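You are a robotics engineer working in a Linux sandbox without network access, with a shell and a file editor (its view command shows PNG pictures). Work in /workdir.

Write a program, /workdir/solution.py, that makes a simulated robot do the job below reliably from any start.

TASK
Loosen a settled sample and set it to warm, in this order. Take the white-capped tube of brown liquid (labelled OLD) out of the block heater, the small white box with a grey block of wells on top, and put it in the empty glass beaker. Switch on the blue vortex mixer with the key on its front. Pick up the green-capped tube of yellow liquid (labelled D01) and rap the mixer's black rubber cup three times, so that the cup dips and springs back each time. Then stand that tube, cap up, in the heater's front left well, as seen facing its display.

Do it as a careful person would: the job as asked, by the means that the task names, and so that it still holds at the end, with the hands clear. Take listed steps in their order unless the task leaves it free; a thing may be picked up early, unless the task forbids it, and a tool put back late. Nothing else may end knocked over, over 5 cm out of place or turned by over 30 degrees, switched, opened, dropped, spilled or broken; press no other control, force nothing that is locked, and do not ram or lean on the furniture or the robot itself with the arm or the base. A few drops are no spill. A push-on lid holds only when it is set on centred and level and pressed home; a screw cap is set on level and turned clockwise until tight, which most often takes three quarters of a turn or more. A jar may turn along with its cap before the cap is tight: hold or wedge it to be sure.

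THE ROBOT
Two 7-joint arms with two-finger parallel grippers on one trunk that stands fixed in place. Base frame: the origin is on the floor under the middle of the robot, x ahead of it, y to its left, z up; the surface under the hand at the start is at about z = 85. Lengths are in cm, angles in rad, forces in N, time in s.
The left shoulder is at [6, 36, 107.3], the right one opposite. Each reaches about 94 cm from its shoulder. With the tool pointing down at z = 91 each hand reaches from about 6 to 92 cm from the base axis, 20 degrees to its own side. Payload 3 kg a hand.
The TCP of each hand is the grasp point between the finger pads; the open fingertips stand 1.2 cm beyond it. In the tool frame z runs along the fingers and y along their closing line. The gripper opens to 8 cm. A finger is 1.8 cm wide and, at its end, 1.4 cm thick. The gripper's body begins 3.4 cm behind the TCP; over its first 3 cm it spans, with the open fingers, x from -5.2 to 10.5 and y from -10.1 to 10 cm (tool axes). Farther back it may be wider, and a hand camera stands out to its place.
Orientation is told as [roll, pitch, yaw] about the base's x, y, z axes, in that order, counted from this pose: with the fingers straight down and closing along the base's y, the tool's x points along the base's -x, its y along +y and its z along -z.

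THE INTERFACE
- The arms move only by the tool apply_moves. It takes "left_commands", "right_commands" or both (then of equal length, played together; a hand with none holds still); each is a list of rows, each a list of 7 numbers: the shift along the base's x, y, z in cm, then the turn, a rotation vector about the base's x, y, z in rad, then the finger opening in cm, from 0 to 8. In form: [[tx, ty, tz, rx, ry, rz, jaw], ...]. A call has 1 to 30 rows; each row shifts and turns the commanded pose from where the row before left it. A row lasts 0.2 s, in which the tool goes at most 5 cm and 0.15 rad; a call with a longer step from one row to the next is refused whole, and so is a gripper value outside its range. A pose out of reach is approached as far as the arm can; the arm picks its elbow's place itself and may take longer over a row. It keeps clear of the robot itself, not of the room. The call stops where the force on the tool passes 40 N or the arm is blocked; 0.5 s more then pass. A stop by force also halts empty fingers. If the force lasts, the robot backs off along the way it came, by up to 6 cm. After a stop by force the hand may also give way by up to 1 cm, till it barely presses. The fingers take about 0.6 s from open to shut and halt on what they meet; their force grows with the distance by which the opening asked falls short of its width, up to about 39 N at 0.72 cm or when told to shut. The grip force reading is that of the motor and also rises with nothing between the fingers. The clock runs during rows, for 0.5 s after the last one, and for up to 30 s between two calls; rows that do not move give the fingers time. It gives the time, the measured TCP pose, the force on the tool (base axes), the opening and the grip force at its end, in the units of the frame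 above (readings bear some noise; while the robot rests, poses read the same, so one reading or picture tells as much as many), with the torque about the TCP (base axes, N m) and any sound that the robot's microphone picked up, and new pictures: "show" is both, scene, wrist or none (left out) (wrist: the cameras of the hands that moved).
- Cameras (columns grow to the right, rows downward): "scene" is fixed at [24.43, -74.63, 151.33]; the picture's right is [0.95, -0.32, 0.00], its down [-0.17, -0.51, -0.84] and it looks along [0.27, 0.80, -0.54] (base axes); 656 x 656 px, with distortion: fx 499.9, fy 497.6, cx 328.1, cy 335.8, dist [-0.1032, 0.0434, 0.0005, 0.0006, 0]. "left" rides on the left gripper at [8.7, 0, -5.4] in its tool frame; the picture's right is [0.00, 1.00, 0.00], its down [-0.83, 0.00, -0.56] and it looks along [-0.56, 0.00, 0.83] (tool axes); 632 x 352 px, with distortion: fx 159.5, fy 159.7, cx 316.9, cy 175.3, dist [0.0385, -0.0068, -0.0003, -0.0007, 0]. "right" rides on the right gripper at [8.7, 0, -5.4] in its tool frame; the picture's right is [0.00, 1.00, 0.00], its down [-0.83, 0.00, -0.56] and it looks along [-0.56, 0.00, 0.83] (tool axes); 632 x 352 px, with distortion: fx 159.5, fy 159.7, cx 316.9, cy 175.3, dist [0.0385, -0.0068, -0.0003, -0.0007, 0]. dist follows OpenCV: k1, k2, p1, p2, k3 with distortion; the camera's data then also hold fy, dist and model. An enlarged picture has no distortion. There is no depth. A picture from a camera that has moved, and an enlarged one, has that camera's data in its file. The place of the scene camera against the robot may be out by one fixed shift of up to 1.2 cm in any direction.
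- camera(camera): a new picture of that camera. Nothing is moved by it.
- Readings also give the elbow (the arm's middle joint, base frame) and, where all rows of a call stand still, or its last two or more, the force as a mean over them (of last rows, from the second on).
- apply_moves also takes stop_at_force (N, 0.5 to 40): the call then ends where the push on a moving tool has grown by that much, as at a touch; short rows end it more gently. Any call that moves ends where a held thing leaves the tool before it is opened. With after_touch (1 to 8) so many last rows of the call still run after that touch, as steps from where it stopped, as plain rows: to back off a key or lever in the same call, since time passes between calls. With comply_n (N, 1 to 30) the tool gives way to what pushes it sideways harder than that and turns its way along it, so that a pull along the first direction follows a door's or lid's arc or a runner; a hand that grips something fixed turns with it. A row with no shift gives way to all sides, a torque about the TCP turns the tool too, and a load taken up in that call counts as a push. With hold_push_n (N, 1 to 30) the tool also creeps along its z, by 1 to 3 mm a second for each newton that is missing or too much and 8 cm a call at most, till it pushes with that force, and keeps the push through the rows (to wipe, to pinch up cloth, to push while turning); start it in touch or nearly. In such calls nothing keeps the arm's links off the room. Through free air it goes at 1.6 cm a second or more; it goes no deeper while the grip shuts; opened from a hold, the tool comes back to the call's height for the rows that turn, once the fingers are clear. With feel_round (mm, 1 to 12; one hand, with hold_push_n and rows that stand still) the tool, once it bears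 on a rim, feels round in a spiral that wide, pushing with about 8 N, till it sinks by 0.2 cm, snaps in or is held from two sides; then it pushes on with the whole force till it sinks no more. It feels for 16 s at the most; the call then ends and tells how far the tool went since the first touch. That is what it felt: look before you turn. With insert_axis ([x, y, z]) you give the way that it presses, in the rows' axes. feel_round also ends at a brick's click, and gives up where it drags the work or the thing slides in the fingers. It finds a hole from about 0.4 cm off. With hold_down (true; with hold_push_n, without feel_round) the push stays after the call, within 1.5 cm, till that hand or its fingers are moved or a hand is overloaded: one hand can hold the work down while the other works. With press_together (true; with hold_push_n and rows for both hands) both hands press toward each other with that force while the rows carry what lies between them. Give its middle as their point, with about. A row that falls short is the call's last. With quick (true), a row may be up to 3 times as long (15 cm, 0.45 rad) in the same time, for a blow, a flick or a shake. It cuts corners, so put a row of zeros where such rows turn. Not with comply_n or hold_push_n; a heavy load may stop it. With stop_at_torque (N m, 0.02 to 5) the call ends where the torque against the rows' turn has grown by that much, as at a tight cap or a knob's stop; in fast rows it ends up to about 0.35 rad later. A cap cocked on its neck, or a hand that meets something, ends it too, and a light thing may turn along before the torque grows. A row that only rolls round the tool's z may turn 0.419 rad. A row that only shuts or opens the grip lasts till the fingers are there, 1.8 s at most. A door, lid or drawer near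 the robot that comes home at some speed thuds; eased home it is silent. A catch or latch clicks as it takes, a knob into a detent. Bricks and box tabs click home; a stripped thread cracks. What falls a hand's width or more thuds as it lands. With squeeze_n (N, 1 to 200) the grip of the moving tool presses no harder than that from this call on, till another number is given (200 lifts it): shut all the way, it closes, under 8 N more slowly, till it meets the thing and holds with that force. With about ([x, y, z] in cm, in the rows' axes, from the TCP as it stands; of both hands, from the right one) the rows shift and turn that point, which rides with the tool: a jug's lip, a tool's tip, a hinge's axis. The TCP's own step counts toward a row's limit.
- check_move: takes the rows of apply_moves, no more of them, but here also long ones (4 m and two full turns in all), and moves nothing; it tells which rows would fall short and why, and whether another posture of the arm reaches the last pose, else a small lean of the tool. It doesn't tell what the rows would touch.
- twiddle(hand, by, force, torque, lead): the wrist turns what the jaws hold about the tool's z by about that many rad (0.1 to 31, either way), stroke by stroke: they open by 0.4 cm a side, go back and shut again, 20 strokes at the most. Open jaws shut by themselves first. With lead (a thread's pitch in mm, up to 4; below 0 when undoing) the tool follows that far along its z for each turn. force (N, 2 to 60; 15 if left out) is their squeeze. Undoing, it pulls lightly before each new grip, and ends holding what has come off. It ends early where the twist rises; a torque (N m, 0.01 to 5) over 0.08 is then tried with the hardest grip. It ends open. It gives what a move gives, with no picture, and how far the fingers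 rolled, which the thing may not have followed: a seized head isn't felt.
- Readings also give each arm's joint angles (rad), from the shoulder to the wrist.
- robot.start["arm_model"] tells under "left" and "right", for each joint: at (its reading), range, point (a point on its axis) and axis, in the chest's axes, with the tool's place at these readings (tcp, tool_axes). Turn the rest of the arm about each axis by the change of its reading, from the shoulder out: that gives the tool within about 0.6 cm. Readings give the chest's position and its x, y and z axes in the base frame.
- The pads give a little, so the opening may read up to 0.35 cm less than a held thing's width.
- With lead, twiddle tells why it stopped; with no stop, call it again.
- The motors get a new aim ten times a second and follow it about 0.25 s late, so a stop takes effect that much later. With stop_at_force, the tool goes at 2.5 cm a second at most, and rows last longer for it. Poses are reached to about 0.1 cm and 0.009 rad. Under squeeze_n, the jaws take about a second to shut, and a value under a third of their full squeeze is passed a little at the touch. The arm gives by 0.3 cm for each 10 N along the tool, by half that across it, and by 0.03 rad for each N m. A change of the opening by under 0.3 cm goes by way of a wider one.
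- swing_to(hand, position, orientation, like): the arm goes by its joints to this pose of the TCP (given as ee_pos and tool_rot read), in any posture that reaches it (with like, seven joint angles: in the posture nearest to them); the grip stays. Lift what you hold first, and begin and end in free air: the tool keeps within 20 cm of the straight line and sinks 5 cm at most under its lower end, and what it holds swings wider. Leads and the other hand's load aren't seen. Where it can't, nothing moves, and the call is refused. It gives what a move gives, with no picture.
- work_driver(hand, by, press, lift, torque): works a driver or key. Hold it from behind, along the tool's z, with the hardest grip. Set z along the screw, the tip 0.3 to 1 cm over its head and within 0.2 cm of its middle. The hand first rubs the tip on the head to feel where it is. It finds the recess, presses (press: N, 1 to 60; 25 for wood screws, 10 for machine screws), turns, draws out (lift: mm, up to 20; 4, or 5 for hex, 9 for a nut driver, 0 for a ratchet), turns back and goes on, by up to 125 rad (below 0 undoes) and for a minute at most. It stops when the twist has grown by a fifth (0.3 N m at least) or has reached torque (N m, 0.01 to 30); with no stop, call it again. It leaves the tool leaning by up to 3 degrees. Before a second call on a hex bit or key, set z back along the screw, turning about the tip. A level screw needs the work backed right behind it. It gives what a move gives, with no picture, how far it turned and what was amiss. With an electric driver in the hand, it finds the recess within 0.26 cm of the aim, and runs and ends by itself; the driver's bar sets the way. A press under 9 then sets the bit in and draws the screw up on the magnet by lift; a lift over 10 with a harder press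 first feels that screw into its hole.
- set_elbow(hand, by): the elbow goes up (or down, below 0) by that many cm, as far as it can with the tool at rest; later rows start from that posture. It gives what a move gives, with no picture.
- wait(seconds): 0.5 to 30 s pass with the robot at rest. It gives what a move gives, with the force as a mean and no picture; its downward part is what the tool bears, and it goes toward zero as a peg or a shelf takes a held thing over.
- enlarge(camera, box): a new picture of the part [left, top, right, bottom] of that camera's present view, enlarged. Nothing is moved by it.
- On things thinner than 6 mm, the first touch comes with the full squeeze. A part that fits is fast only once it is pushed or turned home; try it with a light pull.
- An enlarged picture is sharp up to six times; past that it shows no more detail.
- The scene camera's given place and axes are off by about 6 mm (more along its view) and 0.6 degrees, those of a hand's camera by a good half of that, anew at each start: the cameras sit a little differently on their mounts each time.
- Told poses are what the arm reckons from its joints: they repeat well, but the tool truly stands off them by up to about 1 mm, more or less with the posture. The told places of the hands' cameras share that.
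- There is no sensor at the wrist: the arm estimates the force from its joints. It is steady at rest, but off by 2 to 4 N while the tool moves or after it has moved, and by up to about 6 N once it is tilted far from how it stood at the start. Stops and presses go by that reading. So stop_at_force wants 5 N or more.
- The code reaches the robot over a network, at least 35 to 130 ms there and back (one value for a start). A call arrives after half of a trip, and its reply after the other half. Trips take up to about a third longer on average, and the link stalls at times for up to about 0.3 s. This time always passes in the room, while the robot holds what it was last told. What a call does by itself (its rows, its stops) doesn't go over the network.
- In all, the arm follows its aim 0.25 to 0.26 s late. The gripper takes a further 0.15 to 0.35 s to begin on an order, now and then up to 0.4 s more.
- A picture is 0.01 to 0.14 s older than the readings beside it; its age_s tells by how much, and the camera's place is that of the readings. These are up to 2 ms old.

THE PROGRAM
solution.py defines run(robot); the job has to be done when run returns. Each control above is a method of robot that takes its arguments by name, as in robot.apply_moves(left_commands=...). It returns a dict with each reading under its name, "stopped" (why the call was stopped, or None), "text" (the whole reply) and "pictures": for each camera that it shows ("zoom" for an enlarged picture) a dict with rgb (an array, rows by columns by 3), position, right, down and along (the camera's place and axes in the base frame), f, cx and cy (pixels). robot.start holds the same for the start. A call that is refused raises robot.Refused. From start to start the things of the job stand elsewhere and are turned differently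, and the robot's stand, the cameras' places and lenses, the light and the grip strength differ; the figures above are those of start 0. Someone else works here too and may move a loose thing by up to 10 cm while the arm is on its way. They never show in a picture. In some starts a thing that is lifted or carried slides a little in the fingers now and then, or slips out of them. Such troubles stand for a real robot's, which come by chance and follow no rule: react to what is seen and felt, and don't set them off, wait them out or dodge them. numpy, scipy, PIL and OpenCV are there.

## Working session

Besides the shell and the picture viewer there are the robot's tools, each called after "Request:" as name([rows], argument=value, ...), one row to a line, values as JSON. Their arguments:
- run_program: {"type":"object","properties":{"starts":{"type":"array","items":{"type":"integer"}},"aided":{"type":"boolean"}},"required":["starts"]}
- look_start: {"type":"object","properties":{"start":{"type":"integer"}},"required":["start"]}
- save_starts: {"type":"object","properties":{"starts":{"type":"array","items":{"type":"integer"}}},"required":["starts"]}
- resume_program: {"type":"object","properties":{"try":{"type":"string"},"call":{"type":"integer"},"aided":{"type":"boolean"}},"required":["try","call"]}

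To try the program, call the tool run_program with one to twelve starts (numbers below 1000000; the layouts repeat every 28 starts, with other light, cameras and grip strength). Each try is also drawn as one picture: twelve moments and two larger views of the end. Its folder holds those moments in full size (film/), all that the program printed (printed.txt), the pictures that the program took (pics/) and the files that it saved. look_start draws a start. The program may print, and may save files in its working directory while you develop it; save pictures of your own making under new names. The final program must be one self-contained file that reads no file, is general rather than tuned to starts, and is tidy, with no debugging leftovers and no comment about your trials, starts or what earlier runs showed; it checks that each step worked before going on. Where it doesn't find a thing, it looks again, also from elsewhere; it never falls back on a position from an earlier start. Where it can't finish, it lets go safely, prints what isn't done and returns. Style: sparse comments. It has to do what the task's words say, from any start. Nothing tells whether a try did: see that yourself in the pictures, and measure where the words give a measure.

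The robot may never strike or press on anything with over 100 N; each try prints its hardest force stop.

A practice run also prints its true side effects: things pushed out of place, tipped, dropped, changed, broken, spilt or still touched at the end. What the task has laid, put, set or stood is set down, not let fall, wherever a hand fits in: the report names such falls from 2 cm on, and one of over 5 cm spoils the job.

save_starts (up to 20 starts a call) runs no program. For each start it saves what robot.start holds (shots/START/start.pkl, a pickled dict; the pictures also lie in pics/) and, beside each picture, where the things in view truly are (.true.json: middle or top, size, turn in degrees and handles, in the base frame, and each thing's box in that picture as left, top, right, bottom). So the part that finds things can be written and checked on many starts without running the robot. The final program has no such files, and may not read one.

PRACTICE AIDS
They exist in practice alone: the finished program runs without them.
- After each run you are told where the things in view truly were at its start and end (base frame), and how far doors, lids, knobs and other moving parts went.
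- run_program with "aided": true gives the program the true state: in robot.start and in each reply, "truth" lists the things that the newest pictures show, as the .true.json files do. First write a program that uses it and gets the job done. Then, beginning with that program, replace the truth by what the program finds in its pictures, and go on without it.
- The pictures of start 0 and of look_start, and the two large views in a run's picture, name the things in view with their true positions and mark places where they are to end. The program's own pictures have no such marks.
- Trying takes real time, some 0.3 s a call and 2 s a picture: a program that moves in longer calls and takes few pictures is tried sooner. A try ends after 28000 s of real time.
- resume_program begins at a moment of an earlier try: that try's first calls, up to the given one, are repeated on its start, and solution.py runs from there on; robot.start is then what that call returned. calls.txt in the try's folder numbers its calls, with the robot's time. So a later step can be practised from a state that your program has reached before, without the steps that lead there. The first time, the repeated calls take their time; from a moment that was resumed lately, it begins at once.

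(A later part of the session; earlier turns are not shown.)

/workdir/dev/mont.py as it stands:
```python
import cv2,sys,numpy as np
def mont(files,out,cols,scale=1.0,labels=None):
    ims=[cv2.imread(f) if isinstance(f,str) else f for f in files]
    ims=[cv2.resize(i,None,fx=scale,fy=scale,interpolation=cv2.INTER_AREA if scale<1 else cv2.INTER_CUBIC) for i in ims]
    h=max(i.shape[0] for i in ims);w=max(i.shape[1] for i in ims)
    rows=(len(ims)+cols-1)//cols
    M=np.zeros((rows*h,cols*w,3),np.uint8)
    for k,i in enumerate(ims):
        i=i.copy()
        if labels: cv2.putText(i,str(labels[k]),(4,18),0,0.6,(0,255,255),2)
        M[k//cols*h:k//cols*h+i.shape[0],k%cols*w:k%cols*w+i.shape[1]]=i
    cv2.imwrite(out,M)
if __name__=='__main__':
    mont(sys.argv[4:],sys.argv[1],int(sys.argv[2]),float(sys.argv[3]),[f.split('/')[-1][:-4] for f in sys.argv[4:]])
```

```bash
cd /workdir; cat dev/p4_job.py
```

```text
def cheapest(options, what):
    """The option (cost first) that costs least."""
    best = min(options, key=lambda option: option[0], default=(np.inf,))
    if not np.isfinite(best[0]):
        raise Trouble(f"no hand can {what}")
    return best


def watching(point, yaw, distance, steep, tilt):
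    """The tool pose whose camera looks down on a point from that distance, steep degrees below level."""
    axes = orient(yaw, tilt)
    camera = point + distance * (np.sin(np.radians(steep)) * UP - np.cos(np.radians(steep)) * heading(yaw))
    return camera - axes @ CAMERA_PLACE, axes


def lookout(x, y, yaw=0, tilt=0):
    return np.array([x, y, BENCH + 38]), orient(yaw, tilt)


class Job:
    FINDERS = {
        "heater": (heater_guesses, fit_heater, (-2, 0, 8), 12.5),
        "mixer": (mixer_guesses, lambda view, guess: fit_mixer(view, guess, range(-45, 46, 9), 3.6), (0, 0, 5.5), 10.5),
        "beaker": (beaker_guesses, fit_beaker, (0, 0, RIM_HEIGHT), 6.5),
        "sample": (cap_guesses, fit_cap, (0, 0, 11.5), 4.5),
    }
    LOOKOUTS = (40, -30, 0, 20), (66, -36, 0, -10), (66, -5, -40, 15), (42, -5, 0, 20)

    def __init__(self, robot):
        self.robot = robot
        self.arms = [Arm(robot, "right"), Arm(robot, "left")]
        self.at, self.others = {}, []
        self.first_views = self.views = None
        self.filled_well, self.beaker_filled, self.raps = None, False, 0
        self.hand = self.home = None  # the arm that has taken a tube which is not yet in its place, and from where
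        self.to_do = {"put the OLD tube in the beaker": self.discard_old,
                      "switch on the mixer": self.switch_on,
                      "rap the cup three times with D01": self.rap,
                      "stand D01 in the front left well": self.stand_in_well}

    def boxes(self):
        found = list(self.others)
        if "heater" in self.at:
            found += heater_boxes(self.at["heater"])
        if self.filled_well is not None:
            found.append(pillar(self.well(self.filled_well), 19.6, 1.2))
        if "mixer" in self.at:
            found += mixer_boxes(self.at["mixer"])
        if "sample" in self.at:
            found.append(pillar(self.at["sample"], 12.3, 1.3))
        if "beaker" in self.at:
            found.append(pillar(self.at["beaker"], *((12.3, 4.6) if self.beaker_filled else (9.5, 3.8))))
        return found

    def well(self, index):
        return placed(WELLS[index], self.at["heater"])

    def holding(self):
        return self.hand is not None and self.hand.hold is not None

    def rise(self, arm):
        x, _, z = arm.pose[0]
        if z < BENCH + 27:
            arm.move(shifted(arm.pose, 2 * UP))
            arm.travel(shifted(arm.pose, [min(0, 62 - x), 0, BENCH + 28 - z]), self.boxes())

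    def park(self, arm):
        goal = lookout(32, 40 * arm.side)
        if np.linalg.norm(arm.pose[0] - goal[0]) > 3:
            self.rise(arm)
            arm.go(lookout(37, arm.pose[0][1]), goal, step=4)

    def take_turn(self, arm):
        for other in self.arms:
            if other is not arm:
                self.park(other)

    # Looking

    def calibrate(self, arm, x, y):
        """Find where the camera sits on its mount, with the bench behind the shut pads."""
        arm.go(lookout(38, arm.pose[0][1]), step=4)
        arm.jaw = 0.0
        for yaw, tilt in ((0, -35), (-30 * arm.side, -25), (0, -45)):
            arm.go(lookout(x, y, yaw, tilt), step=4)
            arm.grip(0, squeeze_n=20)
            shift = mount_shift(arm.zoom(arm.pose[0], 2.4))
            if shift is not None:
                arm.shift, arm.jaw = shift, 8.0
                return
        raise Trouble(f"the {arm.name} camera does not show its fingers")

    def spot(self, arm, view, name):
        """Look closely at whatever in the view may be that thing; tells whether it was found."""
        guesses, fit, middle, radius = self.FINDERS[name]
        for guess in guesses(view):
            pose = fit(arm.zoom(placed(middle, guess), radius), guess)
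            if pose is not None:
                self.at[name] = pose
                return True
        return False

    def find(self, arm, name):
        """Find a thing anew, from where the hand is and then from elsewhere."""
        if self.spot(arm, arm.look(), name):
            return
        for x, y, tilt in ((42, -15, 15), (42, -35, 15), (42, 5, 15), (55, -25, 20), (55, 0, 20), (36, -15, -5)):
            arm.travel(lookout(x, y + 8 * (arm.side + 1), 0, tilt), self.boxes())
            if self.spot(arm, arm.look(), name):
                return
        raise Trouble(f"the {name} is not to be found")

    def look_round(self, wanted):
        """View the bench from above, from several sides, and find these things on the way."""
        arm, self.views = self.arms[0], []
        self.take_turn(arm)
        self.rise(arm)
        arm.jaw = 8.0
        for place in self.LOOKOUTS:
            arm.go(lookout(*place), step=4)
            self.views.append(arm.look())
            wanted = [name for name in wanted if not self.spot(arm, self.views[-1], name)]

    def survey(self):
        right, left = self.arms
        self.calibrate(left, 36, 20)
        left.go(lookout(36, 20, -10, 20), step=4)
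        views = [View(left.first, left.shift), left.look()]
        self.park(left)
        self.calibrate(right, 40, -30)
        self.look_round(self.FINDERS)
        self.first_views = self.views
        views += [View(right.first, right.shift), *self.views]
        self.others = [[*found[:5], 2.0, found[5] + 1.5] for found in bystanders(views)]
        for name in self.FINDERS:
            if name not in self.at:
                self.find(right, name)
        known = heater_boxes(self.at["heater"]) + mixer_boxes(self.at["mixer"]) + [pillar(self.at["sample"], 12.3, 1.3)]
        self.others = [b for b in self.others if box_distances(np.array([[*b[:2], BENCH]]), known).min() > 2]

    def search(self, cap, liquid):
        """Tip and axis of a tube that has got away; None if it shows nowhere new."""
        if self.hand is None:
            return None
        self.look_round(["heater", "mixer", "beaker"])
        return stray_tube(self.first_views, self.views, cap, liquid)

    def see_wells(self, arm):
        """Measure the heater's wells from close by; tells whether they were where expected."""
        pose = fit_wells(arm.zoom(placed(WELLS.mean(0), self.at["heater"]), 5.5), self.at["heater"])
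        if pose is None:
            self.find(arm, "heater")
            return False
        self.at["heater"] = pose
        return True

    def see_mixer(self, arm):
        """Measure the mixer from in front of it; tells whether its lamp is lit."""
        for distance, steep in ((22, 45), (26, 50), (22, 55)):
            known = self.at["mixer"]
            arm.travel(watching(placed(MIXER_KEY.mean(0), known), known[2], distance, steep, 25), self.boxes())
            view = arm.zoom(placed((-2, 0, 5), known), 8)
            pose = fit_mixer(view, known, (-4, 0, 4))
            if pose is not None:
                self.at["mixer"] = pose
                return lamp_lit(view, pose)
            self.find(arm, "mixer")
        raise Trouble("the mixer's key is not to be seen")

    @staticmethod
    def see_hold(arm):
        """Measure how D01 sits in the hand; tells how far its tip has moved (infinite if unclear)."""
        hold = arm.hold
        views = [arm.zoom(arm.pose[0] + arm.pose[1] @ (hold.tip + up * hold.axis), radius)
                 for up, radius in ((11.2, 2.0), (1.8, 4.0))]
        found = fit_held_tube(views, hold.tip, hold.axis)
        if found is None:
            return np.inf
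        arm.hold = Hold(*found)
        return np.linalg.norm(arm.hold.tip - hold.tip)

    # Choosing how to reach: each way is a cost, followed by what sets the hand's pose

    def upright_way(self, arm, hold, tip, lift, turns):
        ways, boxes = [], self.boxes()
        for yaw in arm.outward(tip) + np.array(turns):
            pose = hold.pose(tip, yaw)
            ways.append((arm.strain([pose, shifted(pose, lift * UP)], boxes), yaw))
        return min(ways)

    def well_way(self, arm, hold, index=FRONT_LEFT):
        return self.upright_way(arm, hold, self.well(index) - WELL_DEPTH * UP, WELL_DEPTH + 1.5, range(-30, 31, 10))

    def beaker_way(self, arm, hold):
        return self.upright_way(arm, hold, placed(BEAKER_FLOOR * UP, self.at["beaker"]), 11, range(-90, 121, 10))

    def rack_way(self, arm, hold):
        place = self.at.pop("sample")
        way = self.upright_way(arm, hold, placed(RACK_FLOOR * UP, place), 13.5, range(-80, 81, 10))
        self.at["sample"] = place
        return way

    def cup_way(self, arm, hold):
        floor, boxes, ways = placed(CUP_FLOOR * UP, self.at["mixer"]), self.boxes(), []
        for yaw, lean in itertools.product(arm.outward(floor) + np.arange(-30, 31, 10), range(0, 27, 2)):
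            axis = turn("z", yaw) @ turn("y", -lean) @ UP
            pose = hold.pose(floor, yaw, axis)
            ways.append((arm.strain([shifted(pose, -0.7 * axis), shifted(pose, 3 * axis)], boxes) + lean / 5, yaw, axis))
        return min(ways, key=lambda way: way[0])

    def key_way(self, arm):
        """The way to touch the key with the leading corner of the shut fingers."""
        mixer, boxes, ways = self.at["mixer"], self.boxes(), []
        inward, key = heading(mixer[2]), placed([-7.3, 0, 2.55], mixer)
        for yaw, tilt, roll, spin in itertools.product(range(-40, 41, 10), range(16, 41, 4), range(-14, 15, 7), (0, 180)):
            axes = orient(mixer[2] + yaw, tilt, roll, spin)
            ends = finger_ends(0) @ axes.T
            lead = ends @ inward
            share = np.exp((lead - lead.max()) / 0.4)
            touch = share @ ends / share.sum()
            pose = key - touch - (lead.max() - touch @ inward) * inward, axes
            cost = arm.strain([shifted(pose, 0.3 * inward), shifted(pose, -1.2 * inward)], boxes)
            ways.append((cost + (yaw / 30) ** 2 + (roll / 14) ** 2 + spin / 90, pose))
        return min(ways, key=lambda way: way[0])

    def holds(self, *ways):
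        """(cost, arm, hold) for each grip with which a tube can go all these ways."""
        for arm, tilt in itertools.product(self.arms, range(25, 65, 5)):
            hold = Hold.under_cap(tilt)
            cost = sum(way(arm, hold)[0] for way in ways) + abs(tilt - 30) / 20
            if np.isfinite(cost):
                yield cost, arm, hold

    # Taking a tube and letting it go

    def grasp(self, arm, hold, tip, yaw, lift, axis=UP):
        pose = hold.pose(tip, yaw, axis)
        arm.jaw = 4.0
        arm.go(backed(pose, 4.5))
        self.hand, self.home, arm.tip = arm, (tip, yaw, axis), tip
        if arm.ease(pose) > 0.6 or not 1.3 < arm.grip(0, squeeze_n=30) < 2.3:
            self.release(arm)
            raise Trouble("the fingers did not get hold of the tube")
        arm.hold = hold
        arm.go(shifted(arm.pose, lift * UP), step=1.5)

    @staticmethod
    def release(arm):
        arm.hold = None
        arm.grip(4)
        arm.go(backed(arm.pose, 5), step=1.5)

    def take_old(self):
        well, self.filled_well = capped_well(self.views, self.at["heater"]), None
        _, arm, hold = cheapest(self.holds(lambda *grip: self.well_way(*grip, well), self.beaker_way), "carry OLD")
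        _, yaw = self.well_way(arm, hold, well)
        self.filled_well = well
        self.take_turn(arm)
        arm.jaw = 4.0
        for _ in range(3):
            arm.travel(shifted(hold.pose(self.well(well) + 2 * UP, yaw), -3 * heading(yaw)), self.boxes())
            if self.see_wells(arm):
                self.filled_well = None
                return self.grasp(arm, hold, self.well(well) - WELL_DEPTH * UP, yaw, WELL_DEPTH + 1.5)
        raise Trouble("the heater's wells are not to be seen")

    def take_sample(self):
        if "sample" not in self.at:
            self.find(self.arms[0], "sample")
        _, arm, hold = cheapest(self.holds(self.rack_way, self.cup_way, self.well_way), "carry D01")
        self.take_turn(arm)
        arm.jaw = 4.0
        for _ in range(4):
            _, yaw = cheapest([self.rack_way(arm, hold)], "reach D01")
            known = self.at["sample"]
            arm.travel(shifted(hold.pose(placed(8 * UP, known), yaw), -2.5 * heading(yaw)), self.boxes())
            place = fit_cap(arm.zoom(placed(11.5 * UP, known), 3.5), known)
            if place is None:
                self.find(arm, "sample")
            elif np.linalg.norm(place - known) > 1.5:
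                self.at["sample"] = place
            else:
                del self.at["sample"]
                return self.grasp(arm, hold, placed(RACK_FLOOR * UP, place), yaw, 13.5)
        raise Trouble("D01 does not stay in view")

    def pick_up(self, tip, axis, *ways):
        """Take a fallen tube, however it stands or lies, so that it can go these ways."""
        boxes, options, lift = self.boxes(), [], RIM_HEIGHT + 1
        floor = tip[2] - TUBE_RADIUS * np.hypot(*axis[:2])
        for (cost, arm, hold), yaw in itertools.product(self.holds(*ways), range(0, 360, 5)):
            place, axes = hold.pose(tip, yaw, axis)
            higher = max(floor + 0.1 - np.min(finger_ends(4) @ axes[2]) - place[2], 0)
            pose = place + higher * UP, axes
            room = min(arm.room(backed(pose, by), boxes, finger_balls(4)) for by in (0, 1.5, 3))
            if higher < 0.9 and room > -0.2:
                cost += arm.strain([pose, backed(pose, 6), shifted(pose, lift * UP)], boxes)
                options.append((cost + 10 * (higher - min(room, 1)), arm, Hold((tip - pose[0]) @ axes, hold.axis), yaw))
        _, arm, hold, yaw = cheapest(options, "reach the fallen tube")
        self.take_turn(arm)
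        arm.jaw = 4.0
        tube = [pillar(point, point[2] + 1 - BENCH, 1.2) for point in tip + np.outer([1, 4, 7.5, 11], axis)]
        arm.travel(backed(hold.pose(tip, yaw, axis), 6), boxes + tube)
        self.grasp(arm, hold, tip, yaw, lift, axis)

    def pick_up_sample(self, stray):
        if stray is None:
            self.take_sample()
        else:
            self.at.pop("sample", None)
            self.pick_up(*stray, self.well_way, *[self.cup_way] * (self.raps < 3))

    # The steps

    def in_beaker(self, tip):
        return np.linalg.norm((tip - self.at["beaker"])[:2]) < RIM_RADIUS - 0.3

    def discard_old(self):
        if not self.holding():
            stray = self.search("white", "brown")
            if self.hand and self.in_beaker(stray[0] if stray else self.hand.tip):
                self.hand, self.beaker_filled = None, True
                return
            if stray:
                self.pick_up(*stray, self.beaker_way)
            else:
                self.take_old()
        arm = self.hand
        for _ in range(5):
            _, yaw = cheapest([self.beaker_way(arm, arm.hold)], "reach into the beaker")
            known = self.at["beaker"]
            arm.travel(arm.hold.pose(placed((RIM_HEIGHT + 2) * UP, known), yaw), self.boxes())
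            if self.see_beaker(arm) < 1:
                break
        else:
            raise Trouble("the beaker does not stay in view")
        bottom = arm.hold.pose(placed(BEAKER_FLOOR * UP, self.at["beaker"]), yaw)
        arm.go(shifted(bottom, (RIM_HEIGHT + 1.5) * UP))
        arm.go(shifted(bottom, 2.5 * UP), step=1.5)
        if arm.ease(shifted(bottom, -0.1 * UP)) > 1.8:
            raise Trouble("OLD does not go down into the beaker")
        # The fingertips are inside the rim: opened wider, they would wedge in the beaker.
        arm.hold = None
        arm.grip(max(2.5, arm.read("opening") + 0.6))
        arm.go(shifted(arm.pose, 2.2 * UP), step=0.8)
        arm.grip(4)
        arm.go(shifted(arm.pose, 9 * UP), step=2)
        if self.see_beaker(arm) > 1:
            raise Trouble("the beaker is not where OLD was let go")
        self.hand, self.beaker_filled = None, True

    def see_beaker(self, arm):
        """Measure the beaker's rim from close by; tells how far it is from where it was (infinite if far)."""
        known = self.at["beaker"]
        place = fit_beaker(arm.zoom(placed(RIM_HEIGHT * UP, known), 5), known)
        if place is None:
            self.find(arm, "beaker")
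            return np.inf
        self.at["beaker"] = place
        return np.linalg.norm(place - known)

    def switch_on(self):
        _, arm = cheapest([(self.key_way(arm)[0], arm) for arm in self.arms], "reach the mixer's key")
        self.take_turn(arm)
        arm.jaw, depth = 0.0, 0.33
        for _ in range(3):
            if self.see_mixer(arm):
                return
            _, pose = cheapest([self.key_way(arm)], "reach the mixer's key")
            inward = heading(self.at["mixer"][2])
            arm.travel(shifted(pose, -1.2 * inward), self.boxes())
            for _ in range(3):
                press = np.r_[pose[0] + depth * inward - arm.pose[0], 0, 0, 0]
                arm.play([press / 3] * 3 + [np.zeros(6)] * 2 + [-press])
                if arm.heard("click") or depth > 0.7:
                    break
                depth += 0.15
        raise Trouble("the mixer's lamp does not light")

    def rap(self):
        if not self.holding():
            self.pick_up_sample(self.search("green", "yellow"))
        arm, depth = self.hand, CUP_TRAVEL + 0.3
        for _ in range(6):
            _, yaw, axis = cheapest([self.cup_way(arm, arm.hold)], "reach the cup")
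            known = self.at["mixer"]
            arm.travel(arm.hold.pose(placed(CUP_FLOOR * UP, known) + 3 * axis, yaw, axis), self.boxes())
            moved = self.see_hold(arm)
            mixer = fit_cup(arm.zoom(placed(11 * UP, known), 3), known)
            if mixer is None:
                self.find(arm, "mixer")
                continue
            self.at["mixer"] = mixer
            if moved > 1:
                continue
            touch = arm.hold.pose(placed(CUP_FLOOR * UP, mixer), yaw, axis)
            arm.go(shifted(touch, 1.6 * axis))
            while self.raps < 3:
                down, up = touch[0] - depth * axis - arm.pose[0], (depth + 1.6) * axis
                arm.play([np.r_[down, 0, 0, 0], np.zeros(6), np.zeros(6), np.r_[up, 0, 0, 0]])
                if not arm.heard("click"):
                    depth = min(depth + 0.12, CUP_TRAVEL + 0.7)
                    break
                self.raps += 1
            arm.go(shifted(touch, 3 * axis))
            if self.raps == 3:
                return
        raise Trouble("the cup does not dip")

    def stand_in_well(self):
        if not self.holding():
            stray = self.search("green", "yellow")
            if stray and np.linalg.norm(stray[0] - self.well(FRONT_LEFT) + WELL_DEPTH * UP) < 1.2:
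                self.hand, self.filled_well = None, FRONT_LEFT
                return
            self.filled_well = None
            self.pick_up_sample(stray)
        arm = self.hand
        for _ in range(5):
            _, yaw = cheapest([self.well_way(arm, arm.hold)], "reach the well")
            arm.travel(arm.hold.pose(self.well(FRONT_LEFT) + 1.5 * UP, yaw), self.boxes())
            moved = self.see_hold(arm)
            if not self.see_wells(arm) or moved > 0.5:
                continue
            top = arm.hold.pose(self.well(FRONT_LEFT), yaw)
            arm.go(shifted(top, 0.6 * UP))
            arm.move(shifted(top, 0.5 * UP))
            if arm.ease(shifted(top, -(WELL_DEPTH + 0.1) * UP)) > 0.8:
                arm.play([np.zeros(6)] * 2, hold_push_n=8, feel_round=6, insert_axis=[0, 0, -1])
            if top[0][2] - arm.pose[0][2] > WELL_DEPTH - 0.7:
                break
            arm.go(shifted(arm.pose, (top[0][2] + 1.5 - arm.pose[0][2]) * UP), step=1)
        else:
            raise Trouble("D01 does not go into the well")
        self.release(arm)
        self.filled_well, mouth = FRONT_LEFT, self.well(FRONT_LEFT)
        arm.travel(shifted(top, 2 * UP - 3 * heading(yaw)), self.boxes())
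        place = fit_cap(arm.zoom(mouth + 3 * UP, 6), mouth * [1, 1, 0], mouth[2] - WELL_DEPTH - BENCH)
        if place is None or np.linalg.norm((place - mouth)[:2]) > 1.2:
            raise Trouble("D01 does not stand in the well")
        self.hand = None

    def attempt(self, step, tries=4):
        for left in reversed(range(tries)):
            try:
                return step()
            except (Trouble, self.robot.Refused) as trouble:
                if not left:
                    raise
                print(f"Trying again: {trouble}.")

    def work(self):
        self.attempt(self.survey, 2)
        for name, step in list(self.to_do.items()):
            self.attempt(step)
            del self.to_do[name]

    def clear_away(self):
        """Set down a tube that is still held, where it came from if that can be reached, and park both hands."""
        troubles, arm = (Trouble, self.robot.Refused), self.hand
        if self.holding():
            with suppress(*troubles):
                arm.travel(shifted(arm.hold.pose(*self.home), 7.5 * UP), self.boxes())
        if self.holding():
            with suppress(*troubles):
                arm.ease(shifted(arm.pose, (BENCH - arm.tip[2]) * UP))
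                self.release(arm)
        for arm in self.arms:
            with suppress(*troubles):
                self.park(arm)


def run(robot):
    job = Job(robot)
    try:
        job.work()
    except (Trouble, robot.Refused) as trouble:
        print(f"Giving up: {trouble}.")
    job.clear_away()
    print(f"Not done: {'; '.join(job.to_do)}." if job.to_do else "All steps are done.")
```

```bash
cd /workdir; cat dev/p1_core.py; cat dev/fk.py; cat dev/dbg.py; cat dev/off.py
```

```text
"""Put the OLD tube in the beaker, switch on the mixer, rap its cup with D01 and stand D01 in the heater."""
import itertools
from contextlib import suppress

import cv2
import numpy as np
from scipy import ndimage
from scipy.optimize import least_squares
from scipy.spatial.transform import Rotation

UP = np.array([0.0, 0.0, 1.0])
BENCH = 85.0


def unit(v):
    return v / np.maximum(np.linalg.norm(v, axis=-1, keepdims=True), 1e-9)


def turn(axis, degrees):
    return Rotation.from_euler(axis, degrees, degrees=True).as_matrix()


def aligned(a, b):
    """The smallest rotation that takes unit vector a to b."""
    cross = np.cross(a, b)
    return Rotation.from_rotvec(unit(cross) * np.arctan2(np.linalg.norm(cross), a @ b)).as_matrix()


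def heading(degrees):
    return np.array([np.cos(np.radians(degrees)), np.sin(np.radians(degrees)), 0.0])


def bearing(v):
    return np.degrees(np.arctan2(v[1], v[0]))


def placed(points, pose):
    """Points of a thing that stands on the bench at pose (x, y, yaw)."""
    return np.asarray(points, float) @ turn("z", pose[2]).T + [pose[0], pose[1], BENCH]


def lathe(*profile, n=32):
    """Points of a round body about the z axis, from (radius, z) pairs."""
    a = np.linspace(0, 2 * np.pi, n, endpoint=False)
    return np.vstack([np.c_[r * np.cos(a), r * np.sin(a), np.full(n, z)] for r, z in profile])


def corners(xs, ys, zs):
    return np.array(list(itertools.product(xs, ys, zs)), float)


class View:
    """A picture and its camera; shift corrects the camera's place along its own axes."""

    def __init__(self, picture, shift=(0, 0, 0)):
        self.picture = picture
        self.axes = np.array([picture["right"], picture["down"], picture["along"]], float)
        self.place = np.array(picture["position"], float) + np.asarray(shift) @ self.axes
        self.focal = np.array([picture["f"], picture.get("fy", picture["f"])], float)
        self.centre = np.array([picture["cx"], picture["cy"]], float)
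        self.dist = np.array(picture.get("dist", [0] * 5), float)
        self.size = np.array(picture["rgb"].shape[1::-1])
        rgb = cv2.GaussianBlur(picture["rgb"].astype(np.float32), (0, 0), 0.7)
        self.r, self.g, self.b = np.log(rgb + 12).transpose(2, 0, 1)
        self.light = (self.r + self.g + self.b) / 3

    def tint(self, name):
        r, g, b = self.r, self.g, self.b
        return {
            "dark": lambda: -self.light,
            "black": lambda: -np.maximum(np.maximum(r, g), b),
            "white": lambda: np.minimum(np.minimum(r, g), b),
            "brown": lambda: r - b,
            "green": lambda: g - np.maximum(r, b),
            "blue": lambda: b - np.maximum(r, g),
            "orange": lambda: r - np.maximum(g, b),
            "yellow": lambda: np.minimum(r, g) - b,
            "teal": lambda: np.minimum(g, b) - r,
        }[name]()

    def _bend(self, xy):
        k1, k2, p1, p2, k3 = self.dist
        x, y = xy[..., 0], xy[..., 1]
        rr = np.minimum(x * x + y * y, 6.0)
        scale = 1 + rr * (k1 + rr * (k2 + rr * k3))
        return np.stack([x * scale + 2 * p1 * x * y + p2 * (rr + 2 * x * x),
                         y * scale + 2 * p2 * x * y + p1 * (rr + 2 * y * y)], -1)

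    def project(self, points):
        d = (np.asarray(points, float) - self.place) @ self.axes.T
        return self._bend(d[..., :2] / np.maximum(d[..., 2:], 0.05)) * self.focal + self.centre

    def ray(self, uv):
        seen = (np.asarray(uv, float) - self.centre) / self.focal
        xy = seen.copy()
        for _ in range(8):
            xy += seen - self._bend(xy)
        return unit(np.concatenate([xy, np.ones_like(xy[..., :1])], -1) @ self.axes)

    def on_level(self, uv, z):
        d = self.ray(uv)
        return self.place + d * (z - self.place[2]) / np.minimum(d[..., 2:], -1e-3)

    def inside(self, uv, border=0):
        return np.all((uv >= border) & (uv <= self.size - 1 - border), axis=-1)

    def scale(self, point):
        """Pixels per cm at a point."""
        return self.focal[0] / max((point - self.place) @ self.axes[2], 0.05)

    def sample(self, image, points):
        return pixels(image, self.project(points))


def pixels(image, uv):
    return ndimage.map_coordinates(image, [uv[..., 1], uv[..., 0]], order=1, cval=np.nan)


def blobs(mask, least):
    """Pixel lists (u, v) of the connected parts of a mask, largest first."""
    count, labels, stats, _ = cv2.connectedComponentsWithStats(mask.astype(np.uint8))
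    order = sorted(range(1, count), key=lambda i: -stats[i, cv2.CC_STAT_AREA])
    return [np.argwhere(labels == i)[:, ::-1].astype(float) for i in order[:30]
            if stats[i, cv2.CC_STAT_AREA] >= least]


def outline_samples(uv, n=48, convex=True):
    """Evenly spaced places on the hull (or else the loop) of uv, as weights on its points, with outward normals."""
    a = cv2.convexHull(uv.astype(np.float32), returnPoints=False).ravel() if convex else np.arange(len(uv))
    b = np.roll(a, -1)
    side = uv[b] - uv[a]
    length = np.linalg.norm(side, axis=1)
    ends = np.cumsum(length)
    along = (np.arange(n) + 0.5) / n * ends[-1]
    k = np.searchsorted(ends, along)
    back = (ends[k] - along) / np.maximum(length[k], 1e-9)
    weights = np.zeros((n, len(uv)))
    weights[np.arange(n), a[k]] += back
    weights[np.arange(n), b[k]] += 1 - back
    normal = side[:, ::-1] * [1, -1]
    return weights, unit(normal[k]) * np.sign(np.sum(normal * uv[a]))


def fit_outlines(views, images, shape, guess, reach, spread, contrast=0.12, loops=()):
    """Adjust guess until each part of shape(guess) is outlined by a fall in its image.

    reach is how far to search (cm), spread how far each parameter may stray; parts not in loops are convex.
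    Returns the parameters and, for each part, the share of its outline that lies on such an edge.
    """
    x = start = np.array(guess, float)
    views = views if isinstance(views, list) else [views] * len(images)
    for width in (reach, reach, reach / 2, reach / 4, reach / 4):
        edges = []
        for k, (view, image, part) in enumerate(zip(views, images, shape(x))):
            uv, scale = view.project(part), view.scale(part.mean(0))
            weights, normal = outline_samples(uv, convex=k not in loops)
            span = max(int(width * scale), 4)
            steps = np.arange(-span - 2, span + 3)
            profile = pixels(image, (weights @ uv)[:, None] + normal[:, None] * steps[:, None])
            fall = np.nan_to_num(profile[:, :-4] + profile[:, 1:-3] - profile[:, 3:-1] - profile[:, 4:]) / 2
            best = np.argmax(fall * (1 - 0.5 * (steps[2:-2] / span) ** 2), 1)
            found = fall[np.arange(len(best)), best] > contrast
            offset = np.sum(normal * (weights @ uv), 1) + steps[2:-2][best]
            edges.append((weights, normal, offset, found, max(0.04 * scale, 1.5)))

        def gaps(p):
            return [(np.sum(normal * (weights @ view.project(part)), 1) - offset) / slack
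                    for view, part, (weights, normal, offset, _, slack) in zip(views, shape(p), edges)]

        def errors(step):
            return np.concatenate([g[e[3]] for g, e in zip(gaps(x + step), edges)] + [(x + step - start) / spread])

        x = x + least_squares(errors, np.zeros_like(x), loss="soft_l1" if width == reach else "cauchy",
                              f_scale=0.5, x_scale=spread, max_nfev=25).x
    return x, np.array([np.mean(e[3] & (abs(g) < 1)) for g, e in zip(gaps(x), edges)])
from off import *
def fk(start,name,q):
    m=start['arm_model'][name]; P=np.array(m['point'],float); A=unit(np.array(m['axis'],float)); tcp=np.array(m['tcp'],float); T=np.array(m['tool_axes'],float)
    for i in range(7):
        Rm=Rotation.from_rotvec(A[i]*(q[i]-m['at'][i])).as_matrix()
        P[i+1:]=(P[i+1:]-P[i])@Rm.T+P[i]; A[i+1:]=A[i+1:]@Rm.T; tcp=(tcp-P[i])@Rm.T+P[i]
    c=np.array(start['chest position'])
    return P+c,A,tcp+c
if __name__=='__main__':
    st=R(2009).start; P,A,tcp=fk(st,'left',[0.374, 0.792, 0.222, 1.499, -0.775, 0.557, 0.632])
    print(P[3],P[4],A[4],A[5],tcp)
    arm=Arm(R(2009),'left'); pose=np.array([72.86,-3.82,88.68]),Rotation.from_euler('xyz',[0.234,-0.422,-0.523]).as_matrix()@DOWN
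    print(arm.joints(pose))
    v=View(pic('021_start2009','058_zoom')); im=v.picture['rgb'][...,::-1].copy()
    def ball(p,r,c): cv2.circle(im,tuple(int(x) for x in v.project(p)),int(r*v.scale(p)),c,1)
    ball(P[4],5.5,(0,0,255)); ball(P[4]-8.5*A[5],4.8,(0,255,0)); ball(P[4]+8.5*A[5],4.8,(255,0,0)); ball(P[3],6.5,(0,0,255))
    for s in (6,12,18): ball(P[4]-(9.5-s*0.15)*A[5]-s*A[4],3.2,(0,255,0))
    ball(P[4]-24*A[4],6,(0,255,255))
    print(P[4]-8.5*A[5])
    cv2.imwrite('m.png',im)


# ---- development harness ----
import pickle as _pk, traceback as _tb, inspect as _ins
_LOG=[]; _TXT=[]
def _note(*a): _TXT.append(' '.join(str(np.round(np.asarray(x,float),2).tolist()) if isinstance(x,(np.ndarray,float,np.floating)) else str(x) for x in a))
class _Spy:
    def __init__(s,r): s.r=r; s.start=r.start; s.Refused=r.Refused; s.n=0
    def __getattr__(s,name):
        f=getattr(s.r,name)
        def call(**k):
            who=[x.function for x in _ins.stack(0)[1:6] if x.function not in('play','move','<genexpr>','<listcomp>')]
            out=f(**k); s.n+=1
            if name in('camera','enlarge'):
                p=list(out['pictures'].values())[0]
                _LOG.append(dict(n=s.n,who=who,cam=k['camera'],pic={a:b for a,b in p.items() if a!='rgb'},truth=out.get('truth')))
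                _note(s.n,name,who[:3])
            elif name=='apply_moves':
                h='left' if 'left_commands' in k else 'right'
                _note(s.n,out['time_s'],h[0],who[:3],len(k[h+'_commands']),out[h+'_ee_pos'],'F',out[h+'_wrist_force'],'o',out[h+'_opening'],out[h+'_finger_force'],out.get('heard') or '',out['stopped'] or '',out['text'][out['text'].find('chest axes'):].split('\n')[1:] if not out['stopped'] and not out.get('heard') else '')
            return out
        return call
def _wrap(name):
    f=globals()[name]
    def g(*a,**k):
        r=f(*a,**k); _note('   ',name,'->',*(r if isinstance(r,tuple) else [r])); return r
    globals()[name]=g
for _n in ('fit_outlines','mount_shift','fit_wells','fit_heater','fit_mixer','fit_cup','lamp_lit','fit_cap','fit_held_tube','fit_beaker','stray_tube','capped_well'): _wrap(_n)
_ch=cheapest
def cheapest(o,w):
    r=_ch(o,w); _note('    plan',w,*[x.name if isinstance(x,Arm) else x.axis if isinstance(x,Hold) else np.r_[x[0],Rotation.from_matrix(x[1]@DOWN).as_euler('xyz',degrees=True)] if isinstance(x,tuple) else x for x in r]); return r
_run=run
_J=Job.__init__
def _init(s,r): _J(s,r); globals()['_job']=s
Job.__init__=_init
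def run(robot):
    try: _run(_Spy(robot))
    except Exception: print(_tb.format_exc()[-900:])
    finally:
        _note('at',_job.at)
        open('log.txt','w').write('\n'.join(_TXT)); _pk.dump(dict(log=_LOG,shift={a.name:a.shift for a in _job.arms},at=_job.at,others=_job.others),open('log.pkl','wb'))
import sys,pickle,numpy as np
sys.path.insert(0,'/workdir/dev')
from full import *
np.set_printoptions(precision=2,suppress=True,linewidth=160)
class R:
    def __init__(s,n): s.start=pickle.load(open(f'/workdir/shots/{n%28}/start.pkl','rb'))
def load(run):
    n=int(run.split('start')[1]); L=pickle.load(open(f'/workdir/runs/{run}/log.pkl','rb'))
    j=Job(R(n)); j.at=L['at']; j.others=L['others']; return j,L
import json,glob,cv2
def pic(run,name):
    d=json.load(open(f'/workdir/runs/{run}/pics/{name}.json')); d['rgb']=cv2.imread(f'/workdir/runs/{run}/pics/{name}.png')[...,::-1].copy(); return d
import os
def truth0(n):
    T={}
    for f in glob.glob(f'/workdir/shots/{n%28}/pics/*.true.json')+glob.glob(f'/workdir/shots/{n%28}/*.true.json'):
        d=json.load(open(f))
        for t in (d if isinstance(d,list) else d.get('things',[])): T.setdefault(t['name'],t)
    return T
OFF={2:(5,15),27:(5,15),8:(0,-5),18:(0,-5),23:(0,-5),26:(0,-5),10:(5,5),21:(5,5),11:(0,10),13:(0,10),19:(5,0),20:(0,20),24:(15,15)}
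def true_at(run):
    d=np.array([*OFF.get(int(run.split('start')[1])%28,(0,0)),0.0])
    return dict(heater=d+[77,-26,0],mixer=d+[78,-8.5,0],tube=d+[46.1,5.8,0])
def shots(run):
    """(log entry, View) for each picture that the program took"""
    L=pickle.load(open(f'/workdir/runs/{run}/log.pkl','rb'))
    fs=[f for f in sorted(glob.glob(f'/workdir/runs/{run}/pics/*.png')) if not os.path.basename(f).startswith('000')]
    assert len(fs)==len(L['log']),(len(fs),len(L['log']))
    for f,e in zip(fs,L['log']):
        p=dict(e['pic']); p['rgb']=cv2.imread(f)[...,::-1].copy(); e['file']=os.path.basename(f)[:-4]
        yield e,View(p,L['shift'][e['cam']])
def overlay(v,parts,k=1,gain=1.0,label=''):
    im=cv2.resize(np.clip(v.picture['rgb']*gain,0,255).astype(np.uint8)[...,::-1],None,fx=k,fy=k,interpolation=cv2.INTER_CUBIC).copy()
    for p in parts:
        uv=(v.project(p)+0.5)*k-0.5
        cv2.polylines(im,[np.round((cv2.convexHull(uv.astype(np.float32)) if len(uv)>2 else uv+[[-1,0],[1,0]])*8).astype(np.int32)],True,(0,0,255),1,cv2.LINE_AA,3)
    im=im[::-1,::-1].copy(); cv2.putText(im,label,(4,18),0,0.6,(0,255,255),2); return im
from mont import mont
def tr(e,name):
    m=[t for t in (e['truth'] or []) if t['name']==name]
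    return m[0] if m else None
def true_hold(e,v,name='test tube'):
    t=tr(e,name); cap=min([c for c in e['truth'] if c['name']=='tube cap'] or [t],key=lambda c:np.linalg.norm(np.subtract(c['centre'],t['centre'])))
    if cap is t or np.linalg.norm(np.subtract(cap['centre'],t['centre']))>6: return None
    ax=unit(np.subtract(cap['centre'],t['centre'])); tip=np.array(t['centre'])-5.9*ax
    p,R=tool_pose(v.picture); return (tip-p)@R, ax@R
```

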